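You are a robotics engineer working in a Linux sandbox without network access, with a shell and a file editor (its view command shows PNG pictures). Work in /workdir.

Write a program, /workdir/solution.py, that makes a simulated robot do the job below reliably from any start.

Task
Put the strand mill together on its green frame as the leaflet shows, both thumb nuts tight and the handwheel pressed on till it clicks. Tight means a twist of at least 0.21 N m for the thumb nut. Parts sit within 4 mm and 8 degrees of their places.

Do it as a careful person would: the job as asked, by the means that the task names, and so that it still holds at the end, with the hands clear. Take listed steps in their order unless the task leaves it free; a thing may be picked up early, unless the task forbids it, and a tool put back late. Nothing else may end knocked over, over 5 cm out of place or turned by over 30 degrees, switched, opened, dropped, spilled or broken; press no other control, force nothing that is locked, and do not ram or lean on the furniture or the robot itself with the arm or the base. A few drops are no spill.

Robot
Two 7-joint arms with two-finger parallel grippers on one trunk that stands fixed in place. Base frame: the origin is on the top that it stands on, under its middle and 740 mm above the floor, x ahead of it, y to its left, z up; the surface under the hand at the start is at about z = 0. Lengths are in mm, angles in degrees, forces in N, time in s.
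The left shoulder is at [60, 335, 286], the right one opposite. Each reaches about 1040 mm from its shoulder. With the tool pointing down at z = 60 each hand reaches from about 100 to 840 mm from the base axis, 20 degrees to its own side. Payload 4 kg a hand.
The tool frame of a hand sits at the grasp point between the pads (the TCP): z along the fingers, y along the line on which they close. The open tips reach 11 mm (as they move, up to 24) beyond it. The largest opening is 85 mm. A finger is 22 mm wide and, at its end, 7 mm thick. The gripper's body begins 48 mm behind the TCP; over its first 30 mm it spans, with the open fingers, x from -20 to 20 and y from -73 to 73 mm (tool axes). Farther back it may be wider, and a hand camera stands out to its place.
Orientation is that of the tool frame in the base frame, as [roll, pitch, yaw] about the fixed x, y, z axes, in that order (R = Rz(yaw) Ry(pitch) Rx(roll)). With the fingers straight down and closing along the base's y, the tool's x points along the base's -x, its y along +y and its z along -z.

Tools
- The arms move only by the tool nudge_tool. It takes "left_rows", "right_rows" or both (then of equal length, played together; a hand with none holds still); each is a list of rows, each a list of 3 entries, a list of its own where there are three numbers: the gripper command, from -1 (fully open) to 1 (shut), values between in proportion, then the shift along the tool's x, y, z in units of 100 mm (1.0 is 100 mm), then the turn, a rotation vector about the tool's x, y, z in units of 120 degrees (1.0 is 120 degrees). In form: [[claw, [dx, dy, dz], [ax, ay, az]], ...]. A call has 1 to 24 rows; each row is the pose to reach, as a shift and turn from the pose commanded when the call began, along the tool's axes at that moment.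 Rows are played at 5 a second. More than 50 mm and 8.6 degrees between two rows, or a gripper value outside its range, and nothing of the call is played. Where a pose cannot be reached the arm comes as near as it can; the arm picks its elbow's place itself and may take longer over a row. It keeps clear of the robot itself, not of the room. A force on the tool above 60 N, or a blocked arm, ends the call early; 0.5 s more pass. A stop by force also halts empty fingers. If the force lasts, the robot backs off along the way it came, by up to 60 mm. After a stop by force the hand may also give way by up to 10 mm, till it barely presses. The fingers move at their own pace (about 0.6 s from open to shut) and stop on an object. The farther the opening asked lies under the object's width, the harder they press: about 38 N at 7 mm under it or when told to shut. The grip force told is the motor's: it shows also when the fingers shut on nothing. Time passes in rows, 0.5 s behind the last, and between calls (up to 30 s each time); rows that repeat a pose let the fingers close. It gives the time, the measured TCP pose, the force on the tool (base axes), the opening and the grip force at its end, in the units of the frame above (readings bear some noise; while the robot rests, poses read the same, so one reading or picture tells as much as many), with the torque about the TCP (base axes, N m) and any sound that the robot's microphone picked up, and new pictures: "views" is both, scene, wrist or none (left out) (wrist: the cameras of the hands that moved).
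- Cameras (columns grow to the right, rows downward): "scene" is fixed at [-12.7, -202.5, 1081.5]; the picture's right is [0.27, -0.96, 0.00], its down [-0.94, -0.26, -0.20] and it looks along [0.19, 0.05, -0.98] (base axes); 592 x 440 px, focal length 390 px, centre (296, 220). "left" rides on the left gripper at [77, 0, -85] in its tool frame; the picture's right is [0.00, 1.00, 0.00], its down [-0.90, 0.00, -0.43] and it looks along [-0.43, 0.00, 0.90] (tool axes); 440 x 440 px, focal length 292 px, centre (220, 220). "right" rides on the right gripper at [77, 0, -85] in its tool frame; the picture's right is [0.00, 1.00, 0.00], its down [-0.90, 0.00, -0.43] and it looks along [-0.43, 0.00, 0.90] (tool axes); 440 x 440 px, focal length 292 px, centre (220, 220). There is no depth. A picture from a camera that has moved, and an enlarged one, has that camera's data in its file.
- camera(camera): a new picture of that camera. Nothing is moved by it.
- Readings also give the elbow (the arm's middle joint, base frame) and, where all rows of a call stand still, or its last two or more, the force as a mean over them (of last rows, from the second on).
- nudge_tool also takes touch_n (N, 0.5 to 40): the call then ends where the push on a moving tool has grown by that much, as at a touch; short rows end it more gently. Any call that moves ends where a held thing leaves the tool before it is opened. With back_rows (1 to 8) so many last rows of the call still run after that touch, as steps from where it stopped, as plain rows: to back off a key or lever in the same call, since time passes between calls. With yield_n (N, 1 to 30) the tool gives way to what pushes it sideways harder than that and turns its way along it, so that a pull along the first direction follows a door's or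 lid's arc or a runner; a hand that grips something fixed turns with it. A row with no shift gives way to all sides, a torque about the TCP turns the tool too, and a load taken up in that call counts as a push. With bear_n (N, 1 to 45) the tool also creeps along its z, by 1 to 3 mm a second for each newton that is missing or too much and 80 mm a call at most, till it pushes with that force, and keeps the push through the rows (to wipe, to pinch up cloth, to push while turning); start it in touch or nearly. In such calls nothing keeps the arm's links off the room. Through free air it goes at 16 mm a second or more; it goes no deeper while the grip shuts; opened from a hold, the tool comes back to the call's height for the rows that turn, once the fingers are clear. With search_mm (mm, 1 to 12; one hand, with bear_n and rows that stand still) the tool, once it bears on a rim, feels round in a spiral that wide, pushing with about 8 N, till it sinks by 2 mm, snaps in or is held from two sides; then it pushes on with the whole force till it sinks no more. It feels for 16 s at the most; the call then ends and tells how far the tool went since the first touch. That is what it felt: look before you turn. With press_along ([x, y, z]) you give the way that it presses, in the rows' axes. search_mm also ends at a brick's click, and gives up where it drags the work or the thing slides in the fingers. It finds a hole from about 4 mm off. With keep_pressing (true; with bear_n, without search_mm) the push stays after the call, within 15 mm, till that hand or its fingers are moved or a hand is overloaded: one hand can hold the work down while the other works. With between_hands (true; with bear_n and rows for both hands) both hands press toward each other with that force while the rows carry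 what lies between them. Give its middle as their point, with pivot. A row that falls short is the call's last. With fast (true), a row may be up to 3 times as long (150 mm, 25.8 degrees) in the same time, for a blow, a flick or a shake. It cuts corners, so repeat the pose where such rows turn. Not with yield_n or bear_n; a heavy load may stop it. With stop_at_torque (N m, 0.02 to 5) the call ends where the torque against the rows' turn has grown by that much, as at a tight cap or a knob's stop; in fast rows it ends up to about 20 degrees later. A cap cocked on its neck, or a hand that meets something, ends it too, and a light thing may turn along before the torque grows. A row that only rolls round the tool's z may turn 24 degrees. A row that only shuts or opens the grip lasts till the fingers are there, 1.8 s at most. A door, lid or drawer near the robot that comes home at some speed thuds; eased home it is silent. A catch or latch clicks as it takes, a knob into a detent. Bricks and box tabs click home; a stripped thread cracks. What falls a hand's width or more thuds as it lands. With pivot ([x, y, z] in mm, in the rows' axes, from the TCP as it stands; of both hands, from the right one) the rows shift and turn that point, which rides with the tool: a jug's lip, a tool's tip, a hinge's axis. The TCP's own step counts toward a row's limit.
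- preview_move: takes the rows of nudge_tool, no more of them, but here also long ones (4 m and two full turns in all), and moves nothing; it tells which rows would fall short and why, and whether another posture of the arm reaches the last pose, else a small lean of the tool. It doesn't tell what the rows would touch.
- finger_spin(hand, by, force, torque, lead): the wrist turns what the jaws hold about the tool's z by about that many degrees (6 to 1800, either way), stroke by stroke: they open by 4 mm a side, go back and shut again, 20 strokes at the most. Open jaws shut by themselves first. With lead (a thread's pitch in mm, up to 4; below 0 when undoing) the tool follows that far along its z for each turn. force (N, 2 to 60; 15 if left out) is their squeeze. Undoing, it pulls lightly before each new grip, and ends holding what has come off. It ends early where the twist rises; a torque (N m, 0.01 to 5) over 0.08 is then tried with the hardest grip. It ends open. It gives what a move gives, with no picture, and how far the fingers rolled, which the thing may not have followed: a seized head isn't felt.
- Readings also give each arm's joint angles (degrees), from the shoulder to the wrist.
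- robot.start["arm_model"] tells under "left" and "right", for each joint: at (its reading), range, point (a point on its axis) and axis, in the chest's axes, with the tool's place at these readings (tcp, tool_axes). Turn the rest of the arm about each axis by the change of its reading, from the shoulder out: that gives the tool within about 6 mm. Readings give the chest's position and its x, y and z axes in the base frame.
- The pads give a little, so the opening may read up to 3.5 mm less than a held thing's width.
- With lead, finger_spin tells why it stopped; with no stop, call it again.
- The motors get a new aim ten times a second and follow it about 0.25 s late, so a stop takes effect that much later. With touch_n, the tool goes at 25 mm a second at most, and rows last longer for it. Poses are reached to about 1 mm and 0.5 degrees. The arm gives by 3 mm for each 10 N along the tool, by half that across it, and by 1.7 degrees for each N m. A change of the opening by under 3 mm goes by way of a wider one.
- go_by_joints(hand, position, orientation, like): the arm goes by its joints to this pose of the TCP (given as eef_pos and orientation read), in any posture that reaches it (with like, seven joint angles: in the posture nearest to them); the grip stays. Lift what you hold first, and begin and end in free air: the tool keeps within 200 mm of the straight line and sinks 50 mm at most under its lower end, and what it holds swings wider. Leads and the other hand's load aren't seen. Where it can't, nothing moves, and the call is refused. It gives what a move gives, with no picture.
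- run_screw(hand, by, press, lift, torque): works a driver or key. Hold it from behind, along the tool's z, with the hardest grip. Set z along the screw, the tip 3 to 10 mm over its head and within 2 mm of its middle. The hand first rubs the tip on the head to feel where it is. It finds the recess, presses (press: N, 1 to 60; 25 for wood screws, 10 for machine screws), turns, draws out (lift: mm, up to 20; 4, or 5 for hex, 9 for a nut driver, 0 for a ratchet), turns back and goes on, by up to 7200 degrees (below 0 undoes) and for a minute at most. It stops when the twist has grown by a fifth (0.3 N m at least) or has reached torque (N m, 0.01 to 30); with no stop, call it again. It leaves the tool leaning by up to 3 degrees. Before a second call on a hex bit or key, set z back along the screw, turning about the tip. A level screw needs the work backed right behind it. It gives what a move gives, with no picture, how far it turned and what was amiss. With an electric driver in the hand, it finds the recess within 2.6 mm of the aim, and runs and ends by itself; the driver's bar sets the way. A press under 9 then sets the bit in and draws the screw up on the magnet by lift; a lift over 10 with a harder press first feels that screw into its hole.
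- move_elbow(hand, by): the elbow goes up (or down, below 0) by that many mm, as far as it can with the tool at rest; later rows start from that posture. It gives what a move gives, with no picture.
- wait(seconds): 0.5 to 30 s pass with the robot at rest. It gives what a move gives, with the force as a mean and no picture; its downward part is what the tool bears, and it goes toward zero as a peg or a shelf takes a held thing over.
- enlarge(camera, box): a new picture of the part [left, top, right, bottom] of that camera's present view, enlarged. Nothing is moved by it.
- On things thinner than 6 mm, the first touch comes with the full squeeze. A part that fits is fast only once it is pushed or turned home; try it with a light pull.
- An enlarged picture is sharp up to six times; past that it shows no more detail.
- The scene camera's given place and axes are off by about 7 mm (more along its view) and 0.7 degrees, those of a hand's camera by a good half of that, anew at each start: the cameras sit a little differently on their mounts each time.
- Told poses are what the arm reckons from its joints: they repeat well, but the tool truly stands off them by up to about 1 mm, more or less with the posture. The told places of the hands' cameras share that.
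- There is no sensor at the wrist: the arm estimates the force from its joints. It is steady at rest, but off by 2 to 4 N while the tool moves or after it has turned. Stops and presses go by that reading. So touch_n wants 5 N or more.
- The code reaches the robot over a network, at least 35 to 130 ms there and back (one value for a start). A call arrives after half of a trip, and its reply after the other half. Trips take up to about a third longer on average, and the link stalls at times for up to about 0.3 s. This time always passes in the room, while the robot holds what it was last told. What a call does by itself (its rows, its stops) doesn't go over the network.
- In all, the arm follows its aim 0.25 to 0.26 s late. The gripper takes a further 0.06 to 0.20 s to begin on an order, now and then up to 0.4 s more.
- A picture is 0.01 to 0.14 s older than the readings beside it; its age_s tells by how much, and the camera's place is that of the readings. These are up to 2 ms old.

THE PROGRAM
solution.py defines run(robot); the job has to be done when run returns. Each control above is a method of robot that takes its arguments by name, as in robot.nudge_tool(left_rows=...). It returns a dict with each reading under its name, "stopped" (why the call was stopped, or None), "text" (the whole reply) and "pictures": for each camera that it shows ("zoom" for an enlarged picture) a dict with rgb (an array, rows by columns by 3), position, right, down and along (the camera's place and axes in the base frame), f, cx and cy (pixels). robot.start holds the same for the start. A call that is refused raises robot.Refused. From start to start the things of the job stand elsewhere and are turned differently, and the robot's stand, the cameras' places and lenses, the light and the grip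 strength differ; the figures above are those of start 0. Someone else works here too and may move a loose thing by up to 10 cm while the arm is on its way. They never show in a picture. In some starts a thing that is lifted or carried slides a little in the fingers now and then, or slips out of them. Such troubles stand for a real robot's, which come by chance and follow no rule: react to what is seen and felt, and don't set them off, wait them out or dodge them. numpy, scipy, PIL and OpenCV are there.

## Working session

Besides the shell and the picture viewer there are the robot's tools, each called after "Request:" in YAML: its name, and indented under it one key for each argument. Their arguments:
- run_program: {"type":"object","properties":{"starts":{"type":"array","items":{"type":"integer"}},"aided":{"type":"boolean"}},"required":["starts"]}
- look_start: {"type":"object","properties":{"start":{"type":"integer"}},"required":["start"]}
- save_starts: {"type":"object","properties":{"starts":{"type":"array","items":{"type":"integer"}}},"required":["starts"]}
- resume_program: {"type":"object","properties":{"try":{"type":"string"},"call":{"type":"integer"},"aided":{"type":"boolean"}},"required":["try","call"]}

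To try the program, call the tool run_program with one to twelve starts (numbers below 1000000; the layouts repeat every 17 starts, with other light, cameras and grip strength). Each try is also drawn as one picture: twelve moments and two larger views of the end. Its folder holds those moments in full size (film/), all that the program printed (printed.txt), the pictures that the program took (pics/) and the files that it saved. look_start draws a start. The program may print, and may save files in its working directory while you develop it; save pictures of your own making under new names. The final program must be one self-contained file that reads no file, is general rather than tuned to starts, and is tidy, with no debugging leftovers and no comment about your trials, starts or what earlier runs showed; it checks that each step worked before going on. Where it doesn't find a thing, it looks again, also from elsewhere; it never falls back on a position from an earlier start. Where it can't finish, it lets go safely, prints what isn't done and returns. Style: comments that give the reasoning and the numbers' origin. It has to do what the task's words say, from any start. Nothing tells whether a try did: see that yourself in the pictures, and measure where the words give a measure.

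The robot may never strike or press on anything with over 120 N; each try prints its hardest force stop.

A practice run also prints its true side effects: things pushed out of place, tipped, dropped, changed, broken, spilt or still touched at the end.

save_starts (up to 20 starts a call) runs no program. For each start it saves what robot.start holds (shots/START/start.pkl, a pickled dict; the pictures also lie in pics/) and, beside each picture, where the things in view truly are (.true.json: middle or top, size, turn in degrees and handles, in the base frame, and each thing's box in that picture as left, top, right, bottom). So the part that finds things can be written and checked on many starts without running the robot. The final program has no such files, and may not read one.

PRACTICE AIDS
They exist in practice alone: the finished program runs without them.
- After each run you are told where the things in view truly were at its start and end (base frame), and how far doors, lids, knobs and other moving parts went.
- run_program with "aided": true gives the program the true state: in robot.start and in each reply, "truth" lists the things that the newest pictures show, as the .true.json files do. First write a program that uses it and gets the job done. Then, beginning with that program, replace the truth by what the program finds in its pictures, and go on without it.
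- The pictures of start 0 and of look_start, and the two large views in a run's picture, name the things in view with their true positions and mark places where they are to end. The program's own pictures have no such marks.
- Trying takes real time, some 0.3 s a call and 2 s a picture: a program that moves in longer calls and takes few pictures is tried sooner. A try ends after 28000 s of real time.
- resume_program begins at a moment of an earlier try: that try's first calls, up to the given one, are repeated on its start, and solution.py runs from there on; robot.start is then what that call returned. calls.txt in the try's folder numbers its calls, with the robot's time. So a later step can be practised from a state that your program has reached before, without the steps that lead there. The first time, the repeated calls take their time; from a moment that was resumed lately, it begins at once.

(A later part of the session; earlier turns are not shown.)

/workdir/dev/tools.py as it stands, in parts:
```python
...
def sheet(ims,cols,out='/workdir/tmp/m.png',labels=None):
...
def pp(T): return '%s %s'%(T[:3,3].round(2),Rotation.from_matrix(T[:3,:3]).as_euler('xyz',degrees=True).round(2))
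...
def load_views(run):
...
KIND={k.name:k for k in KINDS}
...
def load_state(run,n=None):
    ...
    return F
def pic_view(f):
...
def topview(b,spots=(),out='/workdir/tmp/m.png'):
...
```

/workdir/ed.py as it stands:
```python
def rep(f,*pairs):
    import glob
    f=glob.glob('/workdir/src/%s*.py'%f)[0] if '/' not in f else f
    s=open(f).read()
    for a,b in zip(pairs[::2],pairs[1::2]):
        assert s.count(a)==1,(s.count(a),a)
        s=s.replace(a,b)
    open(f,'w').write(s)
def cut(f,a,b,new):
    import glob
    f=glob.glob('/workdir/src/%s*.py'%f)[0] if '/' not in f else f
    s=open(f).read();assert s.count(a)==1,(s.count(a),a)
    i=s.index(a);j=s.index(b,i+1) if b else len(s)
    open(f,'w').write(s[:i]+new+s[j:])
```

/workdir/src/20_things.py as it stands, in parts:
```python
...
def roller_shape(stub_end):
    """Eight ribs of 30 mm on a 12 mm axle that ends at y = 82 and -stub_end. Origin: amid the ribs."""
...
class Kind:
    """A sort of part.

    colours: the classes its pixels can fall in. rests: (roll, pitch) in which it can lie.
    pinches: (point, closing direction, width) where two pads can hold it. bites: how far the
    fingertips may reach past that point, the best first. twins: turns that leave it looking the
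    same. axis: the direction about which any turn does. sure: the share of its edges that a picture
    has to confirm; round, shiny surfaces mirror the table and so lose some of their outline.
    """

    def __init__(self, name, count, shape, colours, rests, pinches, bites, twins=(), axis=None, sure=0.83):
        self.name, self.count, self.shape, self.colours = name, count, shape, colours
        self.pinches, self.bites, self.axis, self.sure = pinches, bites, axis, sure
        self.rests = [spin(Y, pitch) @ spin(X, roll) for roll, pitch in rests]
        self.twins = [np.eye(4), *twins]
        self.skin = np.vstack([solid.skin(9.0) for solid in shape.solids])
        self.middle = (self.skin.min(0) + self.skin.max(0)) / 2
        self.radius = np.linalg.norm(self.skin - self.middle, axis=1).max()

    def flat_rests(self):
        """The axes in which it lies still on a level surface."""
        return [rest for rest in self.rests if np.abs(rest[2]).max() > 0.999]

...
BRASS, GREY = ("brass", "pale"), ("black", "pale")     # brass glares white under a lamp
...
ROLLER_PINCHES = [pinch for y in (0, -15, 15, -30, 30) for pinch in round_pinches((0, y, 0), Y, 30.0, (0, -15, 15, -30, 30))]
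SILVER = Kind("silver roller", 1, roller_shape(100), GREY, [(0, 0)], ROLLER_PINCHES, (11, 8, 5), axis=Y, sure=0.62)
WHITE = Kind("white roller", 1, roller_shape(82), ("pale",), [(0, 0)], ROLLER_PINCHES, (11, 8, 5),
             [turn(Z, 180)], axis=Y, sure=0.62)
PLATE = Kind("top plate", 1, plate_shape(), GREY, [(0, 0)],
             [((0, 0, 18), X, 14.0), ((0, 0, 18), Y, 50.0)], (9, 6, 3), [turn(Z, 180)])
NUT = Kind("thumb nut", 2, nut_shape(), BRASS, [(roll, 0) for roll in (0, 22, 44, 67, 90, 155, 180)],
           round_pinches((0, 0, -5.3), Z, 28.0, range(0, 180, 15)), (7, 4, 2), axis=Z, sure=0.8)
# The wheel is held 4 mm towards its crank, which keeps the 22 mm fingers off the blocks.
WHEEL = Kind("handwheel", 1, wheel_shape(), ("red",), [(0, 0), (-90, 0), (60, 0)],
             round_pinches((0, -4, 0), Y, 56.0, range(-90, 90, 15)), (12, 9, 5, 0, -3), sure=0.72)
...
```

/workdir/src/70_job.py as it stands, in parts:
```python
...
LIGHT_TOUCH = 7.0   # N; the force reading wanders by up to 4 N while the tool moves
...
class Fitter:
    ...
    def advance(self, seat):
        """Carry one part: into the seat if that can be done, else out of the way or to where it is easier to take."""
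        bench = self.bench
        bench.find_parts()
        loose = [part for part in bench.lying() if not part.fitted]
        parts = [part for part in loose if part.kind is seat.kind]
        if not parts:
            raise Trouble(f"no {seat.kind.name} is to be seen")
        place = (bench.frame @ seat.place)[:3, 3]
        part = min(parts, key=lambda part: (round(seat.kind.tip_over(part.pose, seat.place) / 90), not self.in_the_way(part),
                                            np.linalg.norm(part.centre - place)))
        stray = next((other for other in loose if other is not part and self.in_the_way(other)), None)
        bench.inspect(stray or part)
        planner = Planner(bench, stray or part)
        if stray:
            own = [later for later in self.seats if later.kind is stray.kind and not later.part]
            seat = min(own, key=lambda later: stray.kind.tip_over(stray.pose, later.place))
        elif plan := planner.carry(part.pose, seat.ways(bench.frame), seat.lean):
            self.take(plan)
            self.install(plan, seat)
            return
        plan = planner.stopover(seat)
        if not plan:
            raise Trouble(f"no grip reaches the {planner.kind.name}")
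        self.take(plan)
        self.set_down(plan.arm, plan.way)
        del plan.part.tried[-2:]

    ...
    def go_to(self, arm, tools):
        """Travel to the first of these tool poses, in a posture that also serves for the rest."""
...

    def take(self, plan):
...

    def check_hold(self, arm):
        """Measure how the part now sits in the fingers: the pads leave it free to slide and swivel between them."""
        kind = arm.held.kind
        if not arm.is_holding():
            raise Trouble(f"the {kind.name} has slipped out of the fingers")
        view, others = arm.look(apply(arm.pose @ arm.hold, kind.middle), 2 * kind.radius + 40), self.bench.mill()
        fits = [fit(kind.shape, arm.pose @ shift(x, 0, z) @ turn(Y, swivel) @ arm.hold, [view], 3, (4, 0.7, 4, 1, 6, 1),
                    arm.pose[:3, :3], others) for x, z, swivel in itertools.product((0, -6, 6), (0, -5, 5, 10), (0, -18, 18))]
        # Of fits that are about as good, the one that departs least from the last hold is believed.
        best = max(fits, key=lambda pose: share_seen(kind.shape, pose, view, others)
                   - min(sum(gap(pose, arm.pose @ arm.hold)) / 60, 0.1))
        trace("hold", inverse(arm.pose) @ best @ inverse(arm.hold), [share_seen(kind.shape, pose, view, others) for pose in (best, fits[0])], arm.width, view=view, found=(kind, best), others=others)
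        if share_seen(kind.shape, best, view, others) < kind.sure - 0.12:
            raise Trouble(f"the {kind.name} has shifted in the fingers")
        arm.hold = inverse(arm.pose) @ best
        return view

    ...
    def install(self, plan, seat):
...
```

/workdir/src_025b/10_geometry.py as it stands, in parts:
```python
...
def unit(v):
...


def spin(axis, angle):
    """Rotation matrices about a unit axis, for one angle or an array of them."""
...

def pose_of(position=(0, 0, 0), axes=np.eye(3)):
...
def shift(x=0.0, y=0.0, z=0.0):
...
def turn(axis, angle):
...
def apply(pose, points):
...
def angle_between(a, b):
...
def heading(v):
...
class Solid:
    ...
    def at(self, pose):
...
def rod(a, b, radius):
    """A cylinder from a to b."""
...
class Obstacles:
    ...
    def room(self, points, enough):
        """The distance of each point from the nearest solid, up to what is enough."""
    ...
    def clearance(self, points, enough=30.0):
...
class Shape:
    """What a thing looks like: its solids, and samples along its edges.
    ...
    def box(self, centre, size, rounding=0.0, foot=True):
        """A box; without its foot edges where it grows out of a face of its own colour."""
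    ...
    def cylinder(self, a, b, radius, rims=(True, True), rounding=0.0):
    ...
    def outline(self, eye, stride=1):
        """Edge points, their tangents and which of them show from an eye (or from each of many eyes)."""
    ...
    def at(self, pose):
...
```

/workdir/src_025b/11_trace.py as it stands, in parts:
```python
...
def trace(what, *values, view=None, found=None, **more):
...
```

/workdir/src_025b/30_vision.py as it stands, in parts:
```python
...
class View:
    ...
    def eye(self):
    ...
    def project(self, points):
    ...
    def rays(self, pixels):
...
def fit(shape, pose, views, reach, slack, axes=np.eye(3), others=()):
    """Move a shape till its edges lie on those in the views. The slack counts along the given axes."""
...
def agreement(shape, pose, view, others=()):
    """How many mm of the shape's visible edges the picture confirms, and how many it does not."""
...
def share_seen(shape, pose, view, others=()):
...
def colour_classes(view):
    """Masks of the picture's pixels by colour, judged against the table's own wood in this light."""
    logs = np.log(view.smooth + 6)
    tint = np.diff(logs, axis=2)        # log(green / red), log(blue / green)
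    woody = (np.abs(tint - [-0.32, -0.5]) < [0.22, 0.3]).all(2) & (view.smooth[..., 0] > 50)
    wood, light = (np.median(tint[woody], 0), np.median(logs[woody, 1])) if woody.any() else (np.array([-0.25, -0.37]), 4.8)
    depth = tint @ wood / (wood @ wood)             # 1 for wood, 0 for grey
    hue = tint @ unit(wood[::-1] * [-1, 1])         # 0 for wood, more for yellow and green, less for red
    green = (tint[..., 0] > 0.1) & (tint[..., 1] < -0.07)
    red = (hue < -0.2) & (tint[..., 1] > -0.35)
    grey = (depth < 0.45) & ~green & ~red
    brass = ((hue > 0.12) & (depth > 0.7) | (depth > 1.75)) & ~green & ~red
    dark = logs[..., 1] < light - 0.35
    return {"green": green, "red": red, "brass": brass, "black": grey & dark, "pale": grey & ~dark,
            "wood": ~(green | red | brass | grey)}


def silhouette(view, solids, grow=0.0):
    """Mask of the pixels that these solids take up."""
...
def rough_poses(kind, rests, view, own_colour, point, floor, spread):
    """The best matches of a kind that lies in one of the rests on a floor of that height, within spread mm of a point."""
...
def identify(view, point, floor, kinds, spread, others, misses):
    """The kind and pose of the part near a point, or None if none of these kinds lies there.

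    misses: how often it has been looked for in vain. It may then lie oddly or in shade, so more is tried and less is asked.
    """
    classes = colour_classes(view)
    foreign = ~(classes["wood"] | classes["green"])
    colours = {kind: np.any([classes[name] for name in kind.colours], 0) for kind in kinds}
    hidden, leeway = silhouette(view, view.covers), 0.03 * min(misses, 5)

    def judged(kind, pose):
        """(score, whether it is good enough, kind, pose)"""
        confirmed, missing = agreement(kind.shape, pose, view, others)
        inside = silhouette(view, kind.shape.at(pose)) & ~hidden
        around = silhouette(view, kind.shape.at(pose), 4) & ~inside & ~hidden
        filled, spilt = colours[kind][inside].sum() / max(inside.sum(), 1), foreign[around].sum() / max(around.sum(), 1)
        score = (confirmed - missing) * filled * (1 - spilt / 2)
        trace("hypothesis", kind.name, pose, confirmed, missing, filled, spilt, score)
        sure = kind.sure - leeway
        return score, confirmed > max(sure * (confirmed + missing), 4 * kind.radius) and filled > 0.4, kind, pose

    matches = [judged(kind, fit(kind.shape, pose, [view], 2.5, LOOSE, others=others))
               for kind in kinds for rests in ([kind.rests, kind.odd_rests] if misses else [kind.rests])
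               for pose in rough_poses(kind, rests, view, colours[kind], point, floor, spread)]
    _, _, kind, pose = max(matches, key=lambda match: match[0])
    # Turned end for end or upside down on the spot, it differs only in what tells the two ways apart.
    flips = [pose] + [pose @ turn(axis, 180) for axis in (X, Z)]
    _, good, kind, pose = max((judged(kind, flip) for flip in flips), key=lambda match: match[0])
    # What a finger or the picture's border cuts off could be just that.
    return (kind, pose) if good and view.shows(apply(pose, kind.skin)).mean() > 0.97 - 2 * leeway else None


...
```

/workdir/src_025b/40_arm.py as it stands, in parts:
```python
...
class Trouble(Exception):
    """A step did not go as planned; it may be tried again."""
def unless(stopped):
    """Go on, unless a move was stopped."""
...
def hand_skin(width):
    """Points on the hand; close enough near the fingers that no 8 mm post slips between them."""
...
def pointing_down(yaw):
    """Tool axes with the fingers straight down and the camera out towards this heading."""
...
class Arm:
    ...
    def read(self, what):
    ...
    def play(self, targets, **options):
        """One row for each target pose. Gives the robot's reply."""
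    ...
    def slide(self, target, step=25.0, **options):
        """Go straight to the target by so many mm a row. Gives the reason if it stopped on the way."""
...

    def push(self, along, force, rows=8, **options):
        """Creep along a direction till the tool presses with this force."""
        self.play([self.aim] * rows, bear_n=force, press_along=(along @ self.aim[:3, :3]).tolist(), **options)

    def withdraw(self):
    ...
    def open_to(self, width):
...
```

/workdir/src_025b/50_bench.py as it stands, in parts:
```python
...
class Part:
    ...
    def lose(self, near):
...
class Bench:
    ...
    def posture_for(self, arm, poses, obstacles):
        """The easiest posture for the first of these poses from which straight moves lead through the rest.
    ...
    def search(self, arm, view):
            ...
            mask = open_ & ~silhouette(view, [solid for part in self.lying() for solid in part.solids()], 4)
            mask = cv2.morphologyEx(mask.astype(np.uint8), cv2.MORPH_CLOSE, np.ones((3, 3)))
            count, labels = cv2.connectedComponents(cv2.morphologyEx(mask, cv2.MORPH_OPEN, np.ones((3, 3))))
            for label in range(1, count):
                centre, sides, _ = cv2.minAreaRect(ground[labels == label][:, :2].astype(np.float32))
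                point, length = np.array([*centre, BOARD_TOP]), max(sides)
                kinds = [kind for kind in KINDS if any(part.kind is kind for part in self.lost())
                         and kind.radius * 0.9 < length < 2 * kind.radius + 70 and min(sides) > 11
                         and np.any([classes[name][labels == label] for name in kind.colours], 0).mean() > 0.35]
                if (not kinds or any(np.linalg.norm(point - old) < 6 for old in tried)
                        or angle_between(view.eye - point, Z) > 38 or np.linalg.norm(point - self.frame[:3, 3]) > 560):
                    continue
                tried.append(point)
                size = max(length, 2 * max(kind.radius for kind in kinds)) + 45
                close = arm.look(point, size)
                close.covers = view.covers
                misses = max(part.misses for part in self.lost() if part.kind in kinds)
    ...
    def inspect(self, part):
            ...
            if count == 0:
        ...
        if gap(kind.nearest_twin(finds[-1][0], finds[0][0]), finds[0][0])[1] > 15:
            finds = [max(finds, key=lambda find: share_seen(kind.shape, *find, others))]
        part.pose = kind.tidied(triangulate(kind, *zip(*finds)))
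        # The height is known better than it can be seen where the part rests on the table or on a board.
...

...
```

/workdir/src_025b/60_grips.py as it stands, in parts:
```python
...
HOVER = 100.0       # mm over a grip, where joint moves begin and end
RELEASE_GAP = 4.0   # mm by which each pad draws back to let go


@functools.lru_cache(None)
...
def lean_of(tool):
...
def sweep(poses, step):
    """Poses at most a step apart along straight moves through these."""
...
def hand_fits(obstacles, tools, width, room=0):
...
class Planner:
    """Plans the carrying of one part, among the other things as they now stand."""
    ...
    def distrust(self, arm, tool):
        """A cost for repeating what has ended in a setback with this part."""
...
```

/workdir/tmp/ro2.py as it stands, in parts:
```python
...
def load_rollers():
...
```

View /workdir/tmp/m.png

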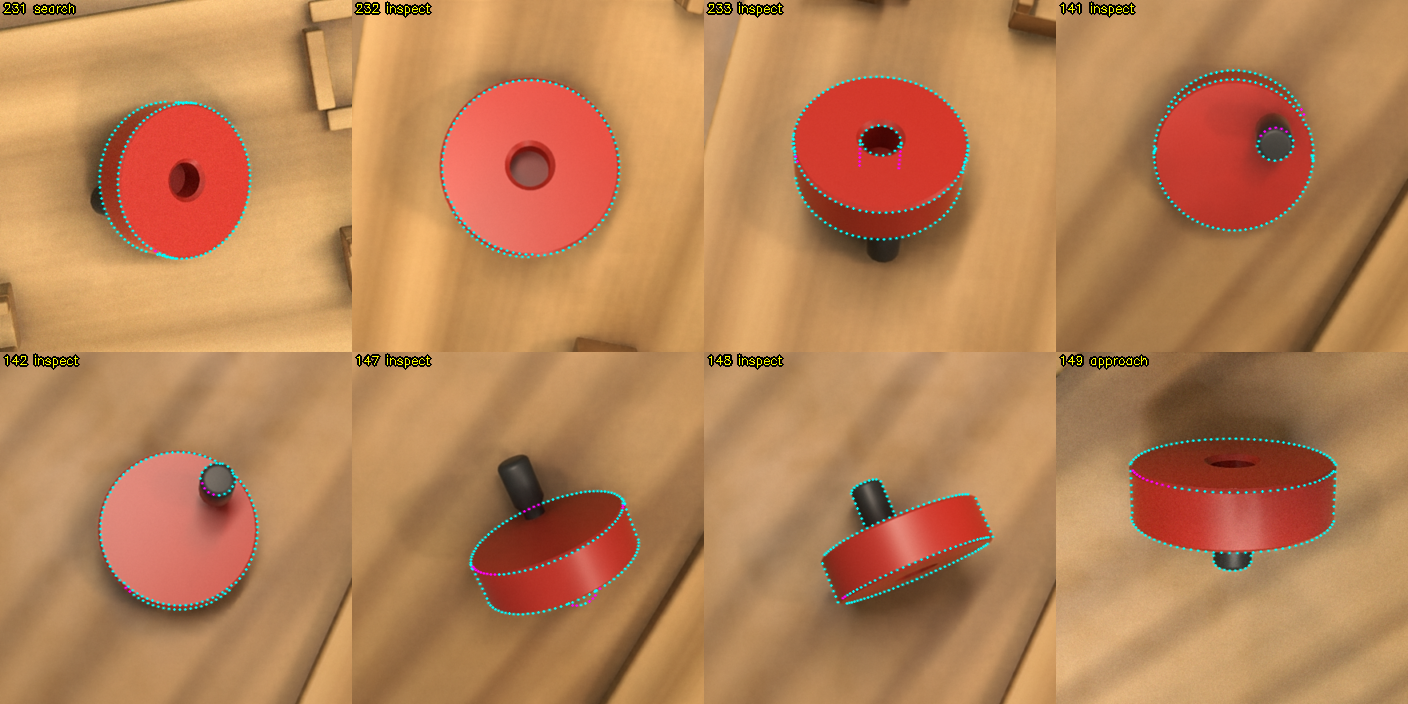

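```bash
cd /workdir && python3 - <<'EOF'
from ed import *
rep('20','''    has to confirm; round, shiny surfaces mirror the table and so lose some of their outline.
    """

    def __init__(self, name, count, shape, colours, rests, pinches, bites, twins=(), axis=None, sure=0.83):
        self.name, self.count, self.shape, self.colours = name, count, shape, colours
        self.pinches, self.bites, self.axis, self.sure = pinches, bites, axis, sure
''','''    has to confirm; round, shiny surfaces mirror the table and so lose some of their outline.
    marks: (solid, colours, whether it has them) where edges alone don't tell it from another kind.
    """

    def __init__(self, name, count, shape, colours, rests, pinches, bites, twins=(), axis=None, sure=0.83, marks=()):
        self.name, self.count, self.shape, self.colours = name, count, shape, colours
        self.pinches, self.bites, self.axis, self.sure, self.marks = pinches, bites, axis, sure, marks
''',
'''SILVER = Kind("silver roller", 1, roller_shape(100), GREY, [(0, 0)], ROLLER_PINCHES, (11, 8, 5), axis=Y, sure=0.62)
WHITE = Kind("white roller", 1, roller_shape(82), ("pale",), [(0, 0)], ROLLER_PINCHES, (11, 8, 5),
             [turn(Z, 180)], axis=Y, sure=0.62)
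''','''# The white roller is lighter than wood all over. The silver one mirrors the darker room, and has the long stub.
RIBS, LONG_STUB = rod((0, -59, 0), (0, 59, 0), 12), rod((0, -96, 0), (0, -87, 0), 2.5)
SILVER = Kind("silver roller", 1, roller_shape(100), GREY, [(0, 0)], ROLLER_PINCHES, (11, 8, 5),
              axis=Y, sure=0.62, marks=[(RIBS, ("white",), False), (LONG_STUB, GREY, True)])
WHITE = Kind("white roller", 1, roller_shape(82), ("pale",), [(0, 0)], ROLLER_PINCHES, (11, 8, 5),
             [turn(Z, 180)], axis=Y, sure=0.62, marks=[(RIBS, ("white",), True)])
''','[(0, 0), (-90, 0), (60, 0)]','[(0, 0), (-90, 0), (119, 0)]')
rep('30','''            "wood": ~(green | red | brass | grey)}
''','''            "white": grey & (logs[..., 1] > light + 0.15), "wood": ~(green | red | brass | grey)}


def coloured(classes, names):
    return np.any([classes[name] for name in names], 0)
''',
'''    colours = {kind: np.any([classes[name] for name in kind.colours], 0) for kind in kinds}
    hidden, leeway = silhouette(view, view.covers), 0.03 * min(misses, 5)

''','''    hidden, leeway = silhouette(view, view.covers), 0.03 * min(misses, 5)

    def share(mask, region):
        return (mask & region & ~hidden).sum() / max((region & ~hidden).sum(), 1)

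''',
'''        inside = silhouette(view, kind.shape.at(pose)) & ~hidden
        around = silhouette(view, kind.shape.at(pose), 4) & ~inside & ~hidden
        filled, spilt = colours[kind][inside].sum() / max(inside.sum(), 1), foreign[around].sum() / max(around.sum(), 1)
        score = (confirmed - missing) * filled * (1 - spilt / 2)
        trace("hypothesis", kind.name, pose, confirmed, missing, filled, spilt, score)
        sure = kind.sure - leeway
        return score, confirmed > max(sure * (confirmed + missing), 4 * kind.radius) and filled > 0.4, kind, pose
''','''        inside = silhouette(view, kind.shape.at(pose))
        filled = share(coloured(classes, kind.colours), inside)
        spilt = share(foreign, silhouette(view, kind.shape.at(pose), 4) & ~inside)
        marked = all((share(coloured(classes, names), silhouette(view, [solid.at(pose)])) > 0.72) == wanted
                     for solid, names, wanted in kind.marks)
        good = marked and filled > 0.4 and confirmed > max((kind.sure - leeway) * (confirmed + missing), 4 * kind.radius)
        trace("hypothesis", kind.name, pose, confirmed, missing, filled, spilt, marked)
        return (confirmed - missing) * filled * (1 - spilt / 2) * (1 if marked else 0.5), good, kind, pose
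''',
'rough_poses(kind, rests, view, colours[kind], point, floor, spread)]','rough_poses(kind, rests, view, coloured(classes, kind.colours), point, floor, spread)]',
'''    # Turned end for end or upside down on the spot, it differs only in what tells the two ways apart.
    flips = [pose] + [pose @ turn(axis, 180) for axis in (X, Z)]
''','''    # Turned end for end or upside down on the spot, it differs only in what tells the two ways apart.
    flips = [pose] + [pose @ turn(axis, 180) for axis in (X, Z)]
    if kind is WHEEL:       # that is its crank, which may stand anywhere round the disc
        flips = [flip @ turn(Y, roll) for flip in flips[:2] for roll in range(0, 360, 3)]
''')
rep('50','np.any([classes[name][labels == label] for name in kind.colours], 0).mean() > 0.35]','coloured(classes, kind.colours)[labels == label].mean() > 0.35]',
'''            finds = [max(finds, key=lambda find: share_seen(kind.shape, *find, others))]
''','''            # The views disagree on how it lies; the way that both bear out best is taken.
            ways = [[(fit(kind.shape, pose, [view], 2.5, (3, 3, 3, 1, 1, 1), others=others), view) for _, view in finds]
                    for pose, _ in finds]
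            finds = max(ways, key=lambda way: sum(np.subtract(*agreement(kind.shape, *find, others)) for find in way))
''')
s=open('/workdir/src/60_grips.py').read()
s+='''
    def way_out(self):
        """(arm, tool poses) to draw the part out of a tight place with the shut fingers pressed on its top; or None."""
        skin, around = apply(self.part.pose, self.kind.skin), self.around[self.bench.arms[0]]
        top = skin[skin[:, 2] > skin[:, 2].max() - 2].mean(0)
        # It must get no nearer to anything on the way (what it lies on aside), and should end with much room over it.
        pulls = [pull for pull in PULL * spin(Z, np.arange(0, 360, 15)) @ X
                 if around.clearance(np.vstack(np.linspace(skin, skin + pull, 12)) + 4 * Z) > around.clearance(skin + 4 * Z, 0) - 0.5]
        pulls.sort(key=lambda pull: -around.room(top + pull + np.outer([20, 50, 100], Z), 100).sum())
        for lean, side, roll in itertools.product(range(0, 61, 15), range(0, 360, 20), range(0, 360, 90)):
            axes = spin(Z, side) @ spin(Y, lean) @ pointing_down(roll)
            hand = hand_skin(0) @ axes.T
            tool = pose_of(top - hand[hand[:, 2] < hand[:, 2].min() + 0.5].mean(0), axes)
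            for pull, arm in itertools.product(pulls[:5], self.bench.arms):
                tools = [tool @ shift(z=-HOVER), tool, pose_of(pull) @ tool, pose_of(pull) @ tool @ shift(z=-HOVER)]
                if (hand_fits(self.around[arm], [tool, *sweep(tools, 12)], 0) and not self.distrust(arm, tool)
                        and self.bench.posture_for(arm, tools, self.around[arm])):
                    self.part.tried.append((arm, tool))
                    return arm, tools
        return None


'''
s=s.replace('''RELEASE_GAP = 4.0   # mm by which each pad draws back to let go
''','''RELEASE_GAP = 4.0   # mm by which each pad draws back to let go
PULL = 60.0         # mm by which a part is drawn along the table: enough to make room for the open fingers
''')
open('/workdir/src/60_grips.py','w').write(s)
rep('70','''        if not plan:
            raise Trouble(f"no grip reaches the {planner.kind.name}")
        self.take(plan)
''','''        if not plan:
            return self.draw_out(planner)
        self.take(plan)
''','''            self.install(plan, seat)
            return
''','''            return self.install(plan, seat)
''',
'''    def check_hold(self, arm):
''','''    def draw_out(self, planner):
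        """Draw a part that no grip reaches along the table. The pads cling to it better than the wood does."""
        part, way = planner.part, planner.way_out()
        if not way:
            raise Trouble(f"no finger reaches the {part.kind.name}")
        arm, (over, on, out, off) = way
        trace("draw out", arm.name, part.pose, on, out, lean_of(on))
        arm.open_to(0)
        self.go_to(arm, [over, on, out, off])
        unless(arm.slide(on @ shift(z=-12), 5, touch_n=LIGHT_TOUCH))
        arm.slide(shift(z=-4) @ on, 1, touch_n=LIGHT_TOUCH)
        trace("on", arm.pose, arm.read("wrist_force"))
        arm.push(-Z, LIGHT_TOUCH, 20, (out - on)[:3, 3])
        trace("out", arm.pose, arm.read("wrist_force"))
        part.lose(part.centre + (out - on)[:3, 3])
        unless(arm.slide(off, 12))

    def check_hold(self, arm):
''')
rep('40','''    def push(self, along, force, rows=8, **options):
        """Creep along a direction till the tool presses with this force."""
        self.play([self.aim] * rows, bear_n=force, press_along=(along @ self.aim[:3, :3]).tolist(), **options)
''','''    def push(self, along, force, rows=8, aside=(0, 0, 0), **options):
        """Creep along a direction till the tool presses with this force, and keep it up while shifting aside."""
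        targets = [pose_of(step) @ self.aim for step in np.linspace((0, 0, 0), aside, rows)]
        self.play(targets, bear_n=force, press_along=(along @ self.aim[:3, :3]).tolist(), **options)
''')
EOF
cat > tmp/ro3.py <<'EOF'
__name__='x';exec(open('/workdir/tmp/ro2.py').read())
c=collections.Counter()
for t,name,d,v,others in load_rollers():
    if d['what'] not in('search','inspect'): continue
    p=d['found'][1];k=KIND[d['found'][0]]
    f=identify(v,apply(p,k.middle)*[1,1,0]+10*Z if 0 else (d['values'][0] if d['what']=='search' else apply(d['values'][1],k.middle)),8 if d['what']=='search' else apply(d['values'][1],k.skin)[:,2].min(),[SILVER,WHITE],55 if d['what']=='search' else 20,others,0)
    r='none' if not f else 'right' if f[0].name[:5]==t else 'WRONG'
    if f and f[0] is SILVER and f[1][1,1]<0: r+=' reversed'
    c[d['what'],t,r]+=1
    if r!='right': print(name,d['n'],d['what'],t,r)
print(c)
EOF
python3 tmp/ro3.py & cat > tmp/nu.py <<'EOF'
exec(open('/workdir/dev/tools.py').read())
F=load_state('026_start21',449);b=F.bench
part=[p for p in b.parts if p.kind is NUT and not p.fitted][0];print(pp(part.pose))
t=time.time();P=Planner(b,part);w=P.way_out();print(w and (w[0].name,[pp(t) for t in w[1]],lean_of(w[1][0])),time.time()-t)
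EOF
python3 tmp/nu.py; wait
```

```text
[ 52.77 -31.49   0.  ] [-180.      0.    174.59]
None 17.972485065460205Traceback (most recent call last):
  File "/workdir/tmp/ro3.py", line 6, in <module>
    f=identify(v,apply(p,k.middle)*[1,1,0]+10*Z if 0 else (d['values'][0] if d['what']=='search' else apply(d['values'][1],k.middle)),8 if d['what']=='search' else apply(d['values'][1],k.skin)[:,2].min(),[SILVER,WHITE],55 if d['what']=='search' else 20,others,0)
                                                           ~~~~~~~~~~~^^^
TypeError: 'NoneType' object is not subscriptable
```

```bash
cd /workdir && sed -i "s/^    f=identify.*/    f=identify(v,v.on_plane(v.project(p[:3,3]+np.random.normal(0,5,3)),10) if d['what']=='search' else apply(p,k.middle)+np.random.normal(0,2,3),8 if d['what']=='search' else apply(p,k.skin)[:,2].min(),[SILVER,WHITE],55 if d['what']=='search' else 20,others,0)/" tmp/ro3.py && (python3 tmp/ro3.py &  cat >> tmp/nu.py <<'EOF'
skin=apply(part.pose,NUT.skin);around=P.around[b.arms[0]];top = skin[skin[:, 2] > skin[:, 2].max() - 2].mean(0)
print([int(heading(pull)) for pull in PULL * spin(Z, np.arange(0, 360, 15)) @ X if around.clearance(np.vstack(np.linspace(skin, skin + pull, 12)) + 4 * Z) > around.clearance(skin + 4 * Z, 0) - 0.5])
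c=collections.defaultdict(list)
for lean, side, roll in itertools.product(range(0, 61, 5), range(0, 360, 10), range(0, 360, 30)):
    axes = spin(Z, side) @ spin(Y, lean) @ pointing_down(roll);hand = hand_skin(0) @ axes.T
    tool = pose_of(top - hand[hand[:, 2] < hand[:, 2].min() + 0.5].mean(0), axes)
    if hand_fits(around,[tool],0):
        c[lean].append((side,roll,[hand_fits(around,[tool@shift(z=-h)],0) for h in (30,60,100)].count(True),[hand_fits(around,[pose_of(60*spin(Z,a)@X)@tool],0) for a in (-30,-60,-90)].count(True),''.join(a.name[0] for a in b.arms if b.posture_for(a,[tool],P.around[a]))))
for k,v in c.items(): print(k,len(v),len([x for x in v if x[4]]),len([x for x in v if x[4] and x[3] and x[2]==3]),[x for x in v if x[4] and x[3] and x[2]==3][:3])
topview(b)
EOF
python3 tmp/nu.py; wait)
```

```text
[ 52.77 -31.49   0.  ] [-180.      0.    174.59]
None 15.134808540344238
[0, 14, 29, 45, 59, -120, -105, -90, -75, -59, -45, -30, -14]
025_start16 22 search silve none
025_start7 52 inspect silve none
026_start27 17 search silve none
Counter({('inspect', 'silve', 'right'): 47, ('inspect', 'white', 'right'): 44, ('search', 'white', 'right'): 26, ('search', 'silve', 'right'): 24, ('search', 'silve', 'none'): 2, ('inspect', 'silve', 'none'): 1})
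```

View /workdir/tmp/m.png

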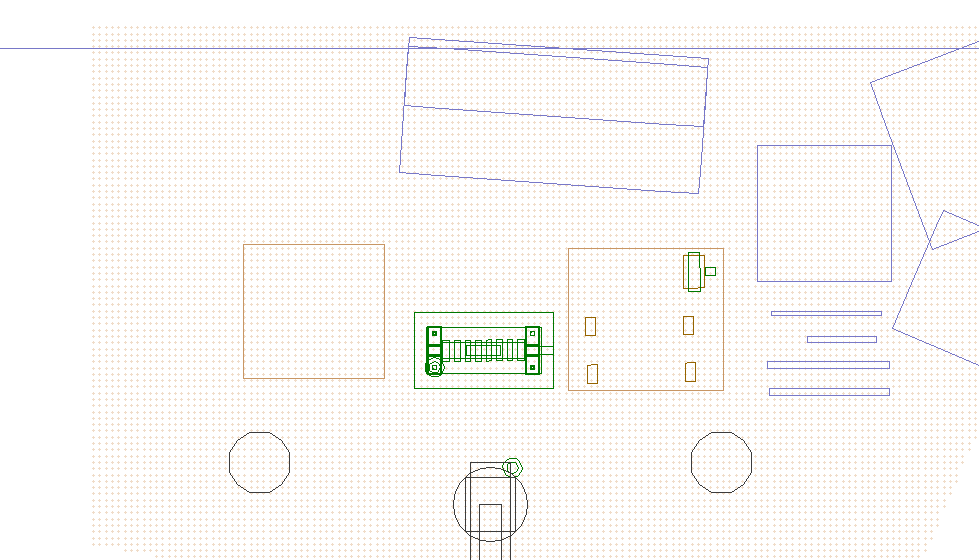

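```bash
cd /workdir && python3 - <<'EOF'
from ed import *
cut('60','    def way_out(self):',None,'''    def way_out(self):
        """(arm, tool poses) to draw the part out of a tight place with the shut fingers pressed on its top; or None."""
        skin, around = apply(self.part.pose, self.kind.skin), self.around[self.bench.arms[0]]

        def headroom(point):
            return around.room(point + np.outer([20, 50, 100], Z), 100).sum()

        top = skin[skin[:, 2] > skin[:, 2].max() - 2]
        middle, brink = top.mean(0), max(top, key=headroom)
        # It must get no nearer to anything on the way, apart from what it lies on.
        pulls = [pull for pull in PULL * spin(Z, np.arange(0, 360, 15)) @ X
                 if around.clearance(np.vstack(np.linspace(skin, skin + pull, 12)) + 4 * Z) > around.clearance(skin + 4 * Z, 0) - 0.5]
        pulls = sorted(pulls, key=lambda pull: -headroom(middle + pull))[:5]
        for lean, point, side, roll in itertools.product(range(0, 61, 10), (middle, brink + 2.5 * unit(middle - brink)),
                                                         range(0, 360, 20), range(0, 360, 30)):
            axes = spin(Z, side) @ spin(Y, lean) @ pointing_down(roll)
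            hand = hand_skin(0) @ axes.T
            tool = pose_of(point - hand[hand[:, 2] < hand[:, 2].min() + 0.5].mean(0), axes)
            for pull, arm in itertools.product(pulls * hand_fits(around, [tool], 0), self.bench.arms):
                tools = [tool @ shift(z=-HOVER), tool, pose_of(pull) @ tool, pose_of(pull) @ tool @ shift(z=-HOVER)]
                if (hand_fits(self.around[arm], tools + sweep(tools, 12), 0) and not self.distrust(arm, tool)
                        and self.bench.posture_for(arm, tools, self.around[arm])):
                    self.part.tried.append((arm, tool))
                    return arm, tools
        return None


''')
EOF
head -4 tmp/nu.py > tmp/nu2.py; cat >> tmp/nu2.py <<'EOF'
for i in range(3): t=time.time();w=P.way_out();print(w and (w[0].name,[pp(t) for t in w[1][1:3]],lean_of(w[1][0])),time.time()-t)
EOF
python3 tmp/nu2.py
```

```text
[ 52.77 -31.49   0.  ] [-180.      0.    174.59]
None 6.015890121459961
None 4.87598729133606
None 4.755758762359619
None 4.631692409515381
```

```bash
cd /workdir && head -3 tmp/nu.py > tmp/nu2.py; cat >> tmp/nu2.py <<'EOF'
P=Planner(b,part)
skin=apply(part.pose,NUT.skin);around=P.around[b.arms[0]];top = skin[skin[:, 2] > skin[:, 2].max() - 2].mean(0)+6*unit(part.centre*[1,1,0])
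c=collections.defaultdict(list)
for lean, side, roll in itertools.product(range(0, 61, 10), range(0, 360, 10), range(0, 360, 15)):
    axes = spin(Z, side) @ spin(Y, lean) @ pointing_down(roll);hand = hand_skin(0) @ axes.T
    tool = pose_of(top - hand[hand[:, 2] < hand[:, 2].min() + 0.5].mean(0), axes)
    r=around.room(apply(tool,hand_skin(0)),5)
    c[lean].append((round(float(r.min()),1),side,roll,hand_skin(0)[r.argmin()].round().tolist()))
for k,v in c.items(): print(k,sorted(v)[-3:])
EOF
python3 tmp/nu2.py; python3 - <<'EOF'
import glob,cv2
fs=sorted(glob.glob('/workdir/runs/026_start21/pics/*.png'));fs=[f for f in fs if 'zoom' not in f][-12:]
print(fs[-1],fs[0],fs[1])
import numpy as np
cv2.imwrite('/workdir/tmp/m.png',np.hstack([cv2.imread(f) for f in (fs[-1],sorted(glob.glob('/workdir/runs/026_start21/pics/*.png'))[2],sorted(glob.glob('/workdir/runs/026_start21/pics/*.png'))[5])]))
EOF
```

```text
[ 52.77 -31.49   0.  ] [-180.      0.    174.59]
0 [(-13.4, 290, 180, [20.0, -7.0, -88.0]), (-13.4, 320, 150, [20.0, -7.0, -88.0]), (-13.4, 350, 120, [20.0, -7.0, -88.0])]
10 [(-12.9, 30, 75, [20.0, -14.0, -80.0]), (-12.2, 40, 75, [20.0, -14.0, -88.0]), (-11.9, 290, 180, [8.0, -14.0, 19.0])]
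20 [(-7.9, 290, 195, [11.0, -8.0, 24.0]), (-7.2, 280, 195, [85.0, -45.0, -112.0]), (-6.6, 20, 165, [8.0, 14.0, 19.0])]
30 [(-5.1, 40, 165, [0.0, 33.0, -13.0]), (-4.7, 270, 195, [8.0, -14.0, 19.0]), (-4.5, 30, 165, [8.0, 14.0, 19.0])]
40 [(-3.6, 270, 15, [-8.0, 14.0, 19.0]), (-3.6, 270, 195, [8.0, -14.0, 19.0]), (-3.5, 30, 165, [8.0, 14.0, 19.0])]
50 [(-2.3, 30, 165, [8.0, 14.0, 19.0]), (-2.3, 270, 15, [-8.0, 14.0, 19.0]), (-2.3, 270, 195, [8.0, -14.0, 19.0])]
60 [(-0.8, 270, 195, [8.0, -14.0, 19.0]), (-0.8, 320, 195, [11.0, -8.0, 24.0]), (-0.6, 280, 195, [11.0, -8.0, 24.0])]
/workdir/runs/026_start21/pics/566_left.png /workdir/runs/026_start21/pics/443_right.png /workdir/runs/026_start21/pics/467_left.png
```

View /workdir/tmp/m.png

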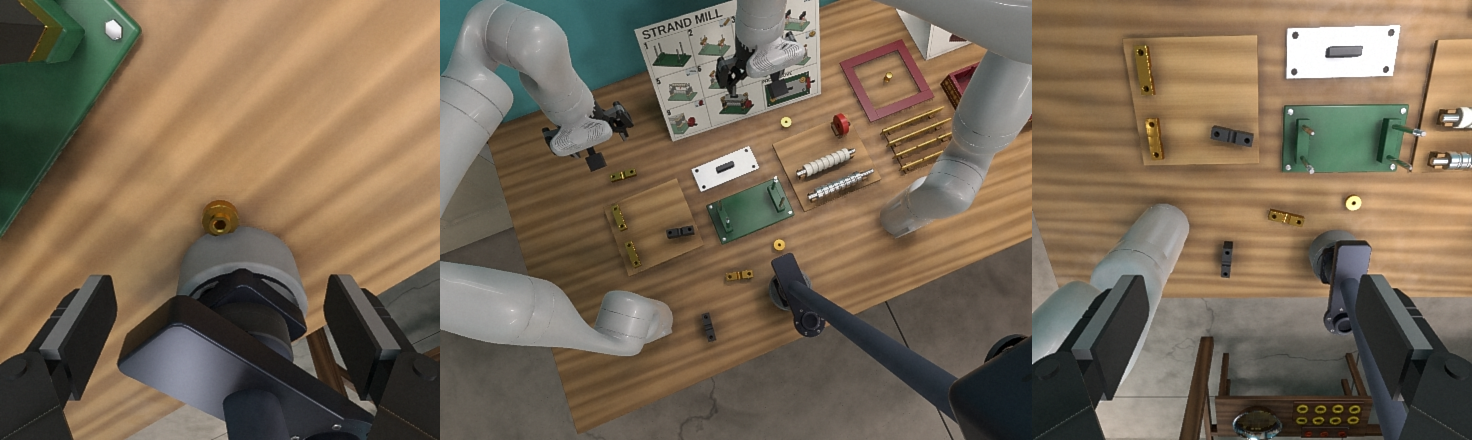

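```bash
cd /workdir && cat > tmp/ma.py <<'EOF'
exec(open('/workdir/dev/tools.py').read())
V=load_views('026_start21');F=load_state('026_start21',449);M={a.name:a.mount for a in F.bench.arms}
fs=[f for f in sorted(glob.glob('/workdir/runs/026_start21/pics/*.png')) if 'zoom' not in f and 'scene' not in f]
views=[V[n]['view'] for n in (96,109,110)]
for f in (fs[-1],fs[-12],fs[4]):
    v=pic_view(f);v.pose=v.told@M['left' if 'left' in f else 'right'];views.append(v)
s=Shape(3.0)
s.cylinder((0,0,0),(0,0,52),49.5);s.box((0,0,82.5),(76,72,65));s.box((-42.5,0,125),(205,56,34))
ims=[]
for v in views:
    im=np.ascontiguousarray(v.rgb[:,:,::-1]);P,t,sh=s.outline(v.eye)
    for p in v.project(P[sh]): cv2.circle(im,tuple(int(round(x)) for x in p),1,(0,255,255),-1)
    ims.append(im)
sheet(ims,3)
EOF
python3 tmp/ma.py
```

```text
(no output)
```

View /workdir/tmp/m.png

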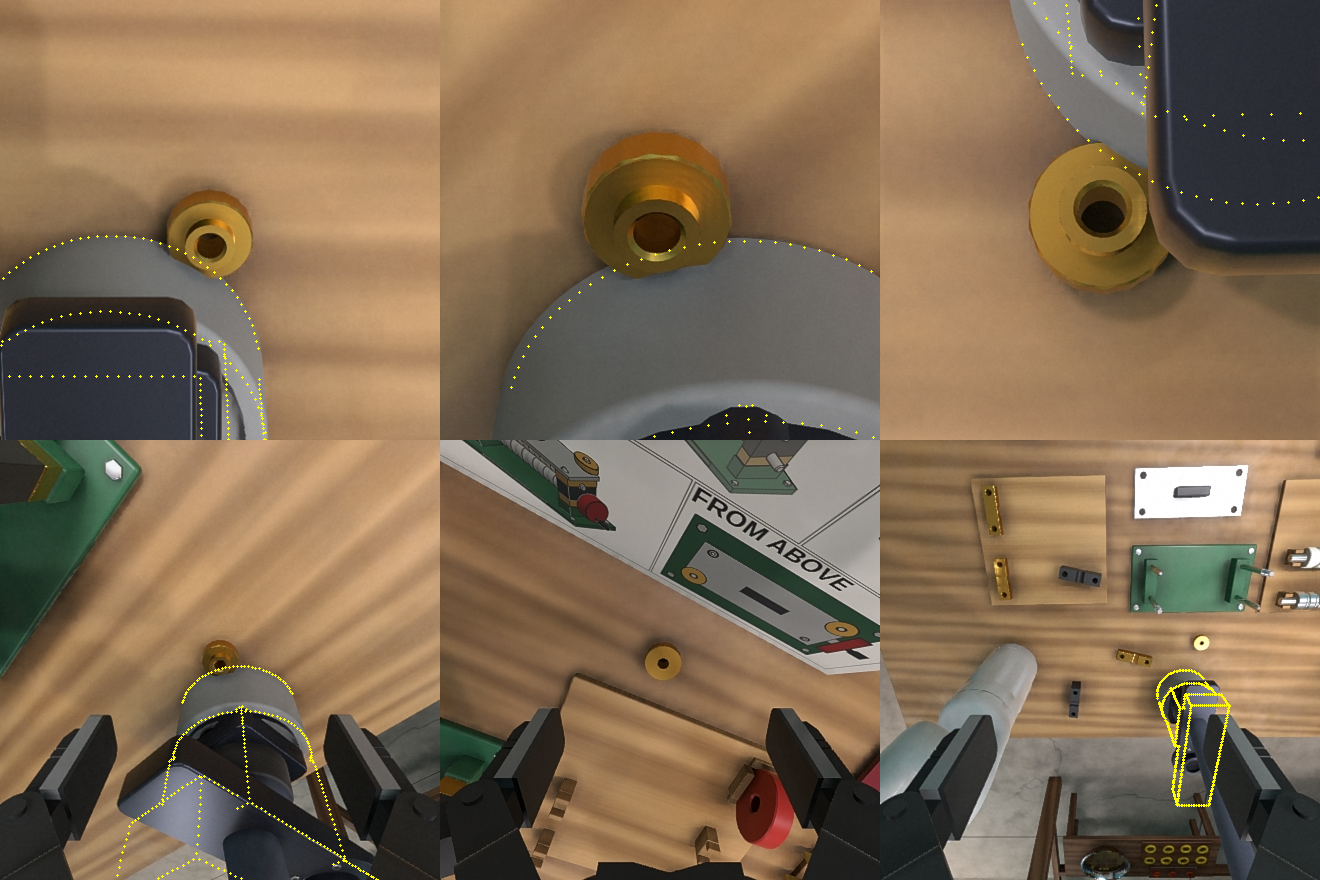

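```bash
cd /workdir && cat >> tmp/ma.py <<'EOF'
def tri(obs):
    A=np.zeros((3,3));g=np.zeros(3)
    for v,p in obs:
        d=unit(v.rays(np.array(p,float)));N=np.eye(3)-np.outer(d,d);A+=N;g+=N@v.eye
    x=np.linalg.solve(A,g);return x,[np.round(v.project(x)-p,1) for v,p in obs]
print(tri([(views[0],(196,328)),(views[2],(270,252)),(views[3],(248,345))]))
print(tri([(views[0],(196,298)),(views[2],(272,274)),(views[3],(246,315))]))
print([v.eye for v in views])
ims=[];lab=[]
for run in ('026_start21','025_start0','026_start18','026_start19','026_start20','026_start22','026_start23','026_start27'):
    F=load_state(run,-1);M={a.name:a.mount for a in F.bench.arms}
    fs=[f for f in sorted(glob.glob('/workdir/runs/%s/pics/*.png'%run)) if 'zoom' not in f and 'scene' not in f]
    sc=json.load(open('/workdir/runs/%s/pics/000_scene.json'%run))['position']
    vs=[]
    for f in fs[2:9]:
        v=pic_view(f);v.pose=v.told@M['left' if 'left' in f else 'right'];vs.append(v)
    for v in sorted(vs,key=lambda v:angle_between(v.pose[:3,2],np.array([30,0,120])-v.eye))[:2]:
        im=cv2.resize(np.ascontiguousarray(v.rgb[:,:,::-1]),None,fx=2,fy=2,interpolation=cv2.INTER_CUBIC);P,t,sh=s.outline(v.eye)
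        for p in (v.project(np.vstack([P[sh],np.linspace((-15,0,140),(-165,0,1000),100)]))+.5)*2: cv2.circle(im,tuple(int(round(x)) for x in p),1,(0,255,255),-1)
        c=np.clip((v.project(np.array([10,0,110.]))*2).astype(int),160,720);ims.append(im[c[1]-160:c[1]+160,c[0]-160:c[0]+160]);lab.append('%s %s'%(run[4:],sc))
sheet(ims,4,labels=lab)
EOF
python3 tmp/ma.py
```

```text
(array([ 66.78, -33.87, 113.2 ]), [array([26.3, 35.1]), array([-66. , -79.9]), array([-49.9, -13.7])])
(array([ 66.67, -33.49,  97.28]), [array([23.6, 36.1]), array([-62.6, -72.6]), array([-46. , -12.4])])
[array([303.  , -22.41, 524.29]), array([ 133.86, -116.76,  192.92]), array([ 90.68, -32.85, 224.43]), array([ 132.48, -115.5 ,  192.23]), array([ 472.59, -136.83,  217.89]), array([297.44, 158.93, 508.4 ])]
```

View /workdir/tmp/m.png

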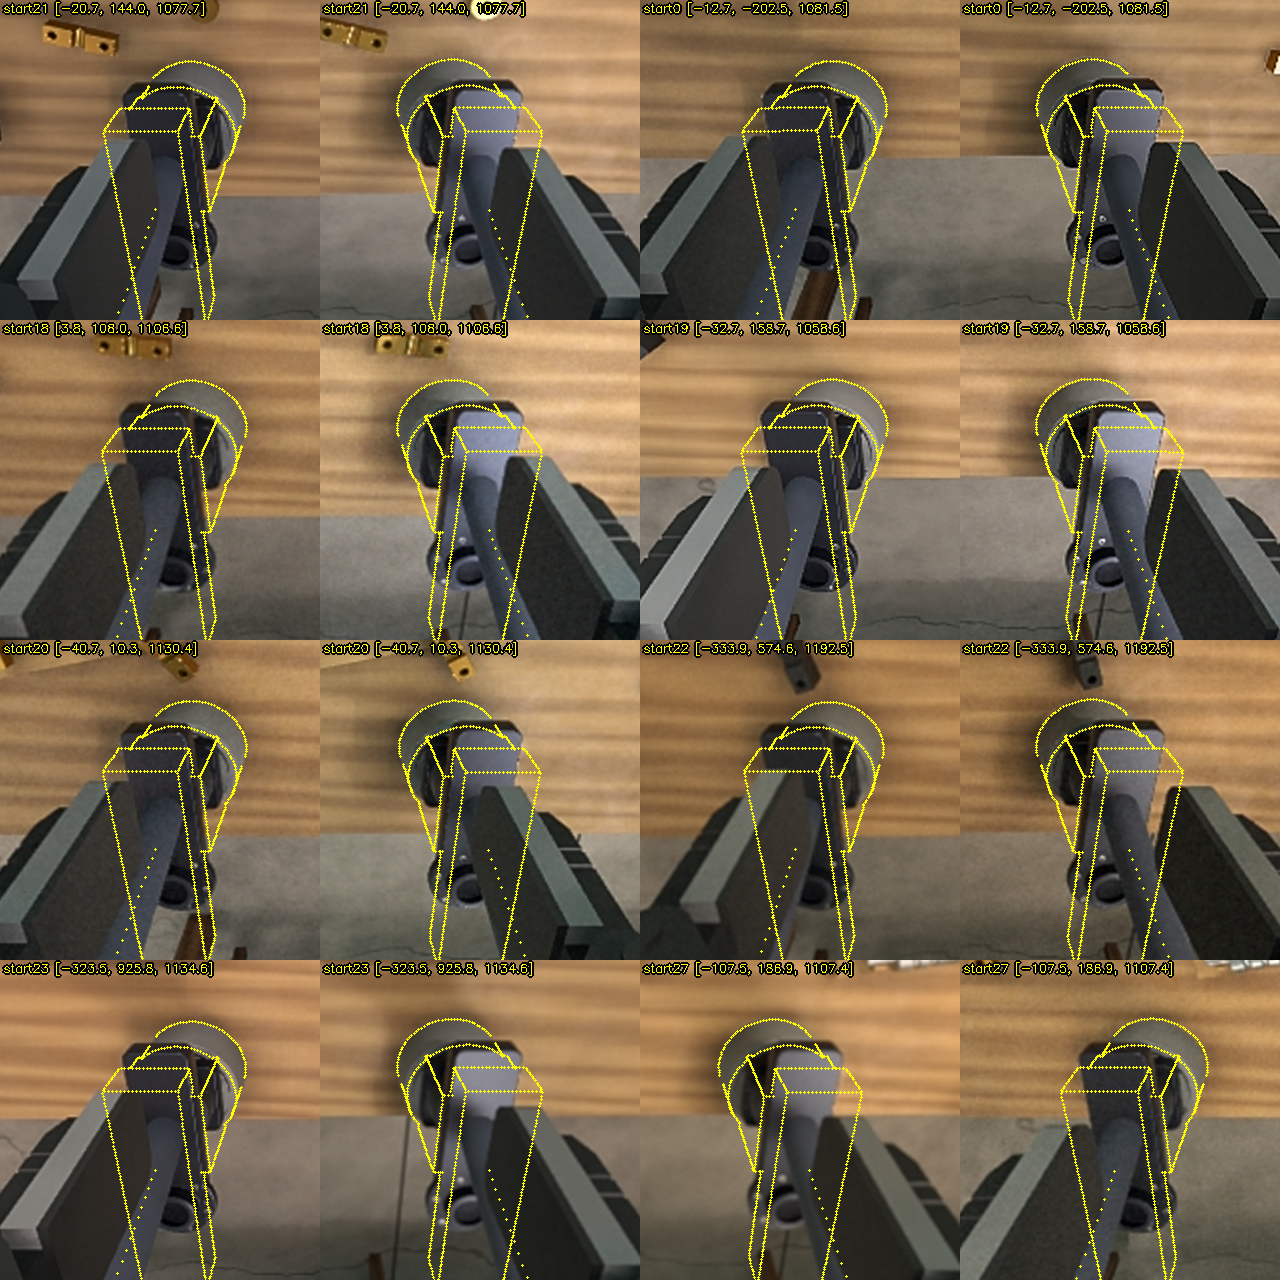

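```bash
cd /workdir && cat > tmp/ma2.py <<'EOF'
exec(open('/workdir/dev/tools.py').read())
V=load_views('026_start21');F=load_state('026_start21',449);M={a.name:a.mount for a in F.bench.arms}
fs=[f for f in sorted(glob.glob('/workdir/runs/026_start21/pics/*.png')) if 'zoom' not in f and 'scene' not in f]
views=[V[n]['view'] for n in (96,109,110)]
def pv(f):
    v=pic_view(f);v.pose=v.told@M['left' if 'left' in f else 'right'];return v
views+=[pv(fs[-1])]+sorted([pv(f) for f in fs[2:9]],key=lambda v:angle_between(v.pose[:3,2],np.array([30,0,120])-v.eye))[:2]
def tri(obs):
    A=np.zeros((3,3));g=np.zeros(3)
    for v,p in obs:
        d=unit(v.rays(np.array(p,float)));N=np.eye(3)-np.outer(d,d);A+=N;g+=N@v.eye
    x=np.linalg.solve(A,g);return x,[np.round(v.project(x)-p,1) for v,p in obs]
print(tri([(views[0],(196,328)),(views[3],(248,345))]))
print(tri([(views[0],(196,298)),(views[3],(246,315))]))
print(tri([(views[0],(0,330)),(views[3],(112,370))]))
print(tri([(views[0],(196,328)),(views[3],(112,370))]))
print(tri([(views[0],(0,330)),(views[3],(112,370))]))
print(tri([(views[0],(196,328)),(views[3],(165,328)),(views[2],(275,255))]))
print(tri([(views[0],(196,298)),(views[3],(172,292)),(views[2],(268,276))]))
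print([ (v.pose[:3,0].round(2)) for v in views])
EOF
python3 tmp/ma2.py
```

```text
(array([ 57.1 , -34.39, 105.96]), [array([27.3, 53.1]), array([-32. , -18.3])])
(array([ 55.78, -33.83,  87.61]), [array([23.7, 53.6]), array([-28.4, -17. ])])
(array([ 73.08,  25.5 , 107.03]), [array([0.1, 0.7]), array([-0.3, -0.3])])
(array([ 93.38, -26.44, 139.17]), [array([-0.5, -6.6]), array([3.2, 3.9])])
(array([ 73.08,  25.5 , 107.03]), [array([0.1, 0.7]), array([-0.3, -0.3])])
(array([ 76.75, -26.67, 113.18]), [array([-0.7,  1.8]), array([3.7, 0.5]), array([ 6.9, 18.1])])
(array([ 76.15, -26.71,  93.39]), [array([-1.2, -1.5]), array([4. , 1.7]), array([ 4.2, 14. ])])
[array([-0., -1., -0.]), array([-0.73, -0.69, -0.  ]), array([ 0.02,  1.  , -0.  ]), array([-0.72, -0.69, -0.  ]), array([-0., -1., -0.]), array([-0.01, -1.  , -0.01])]
```

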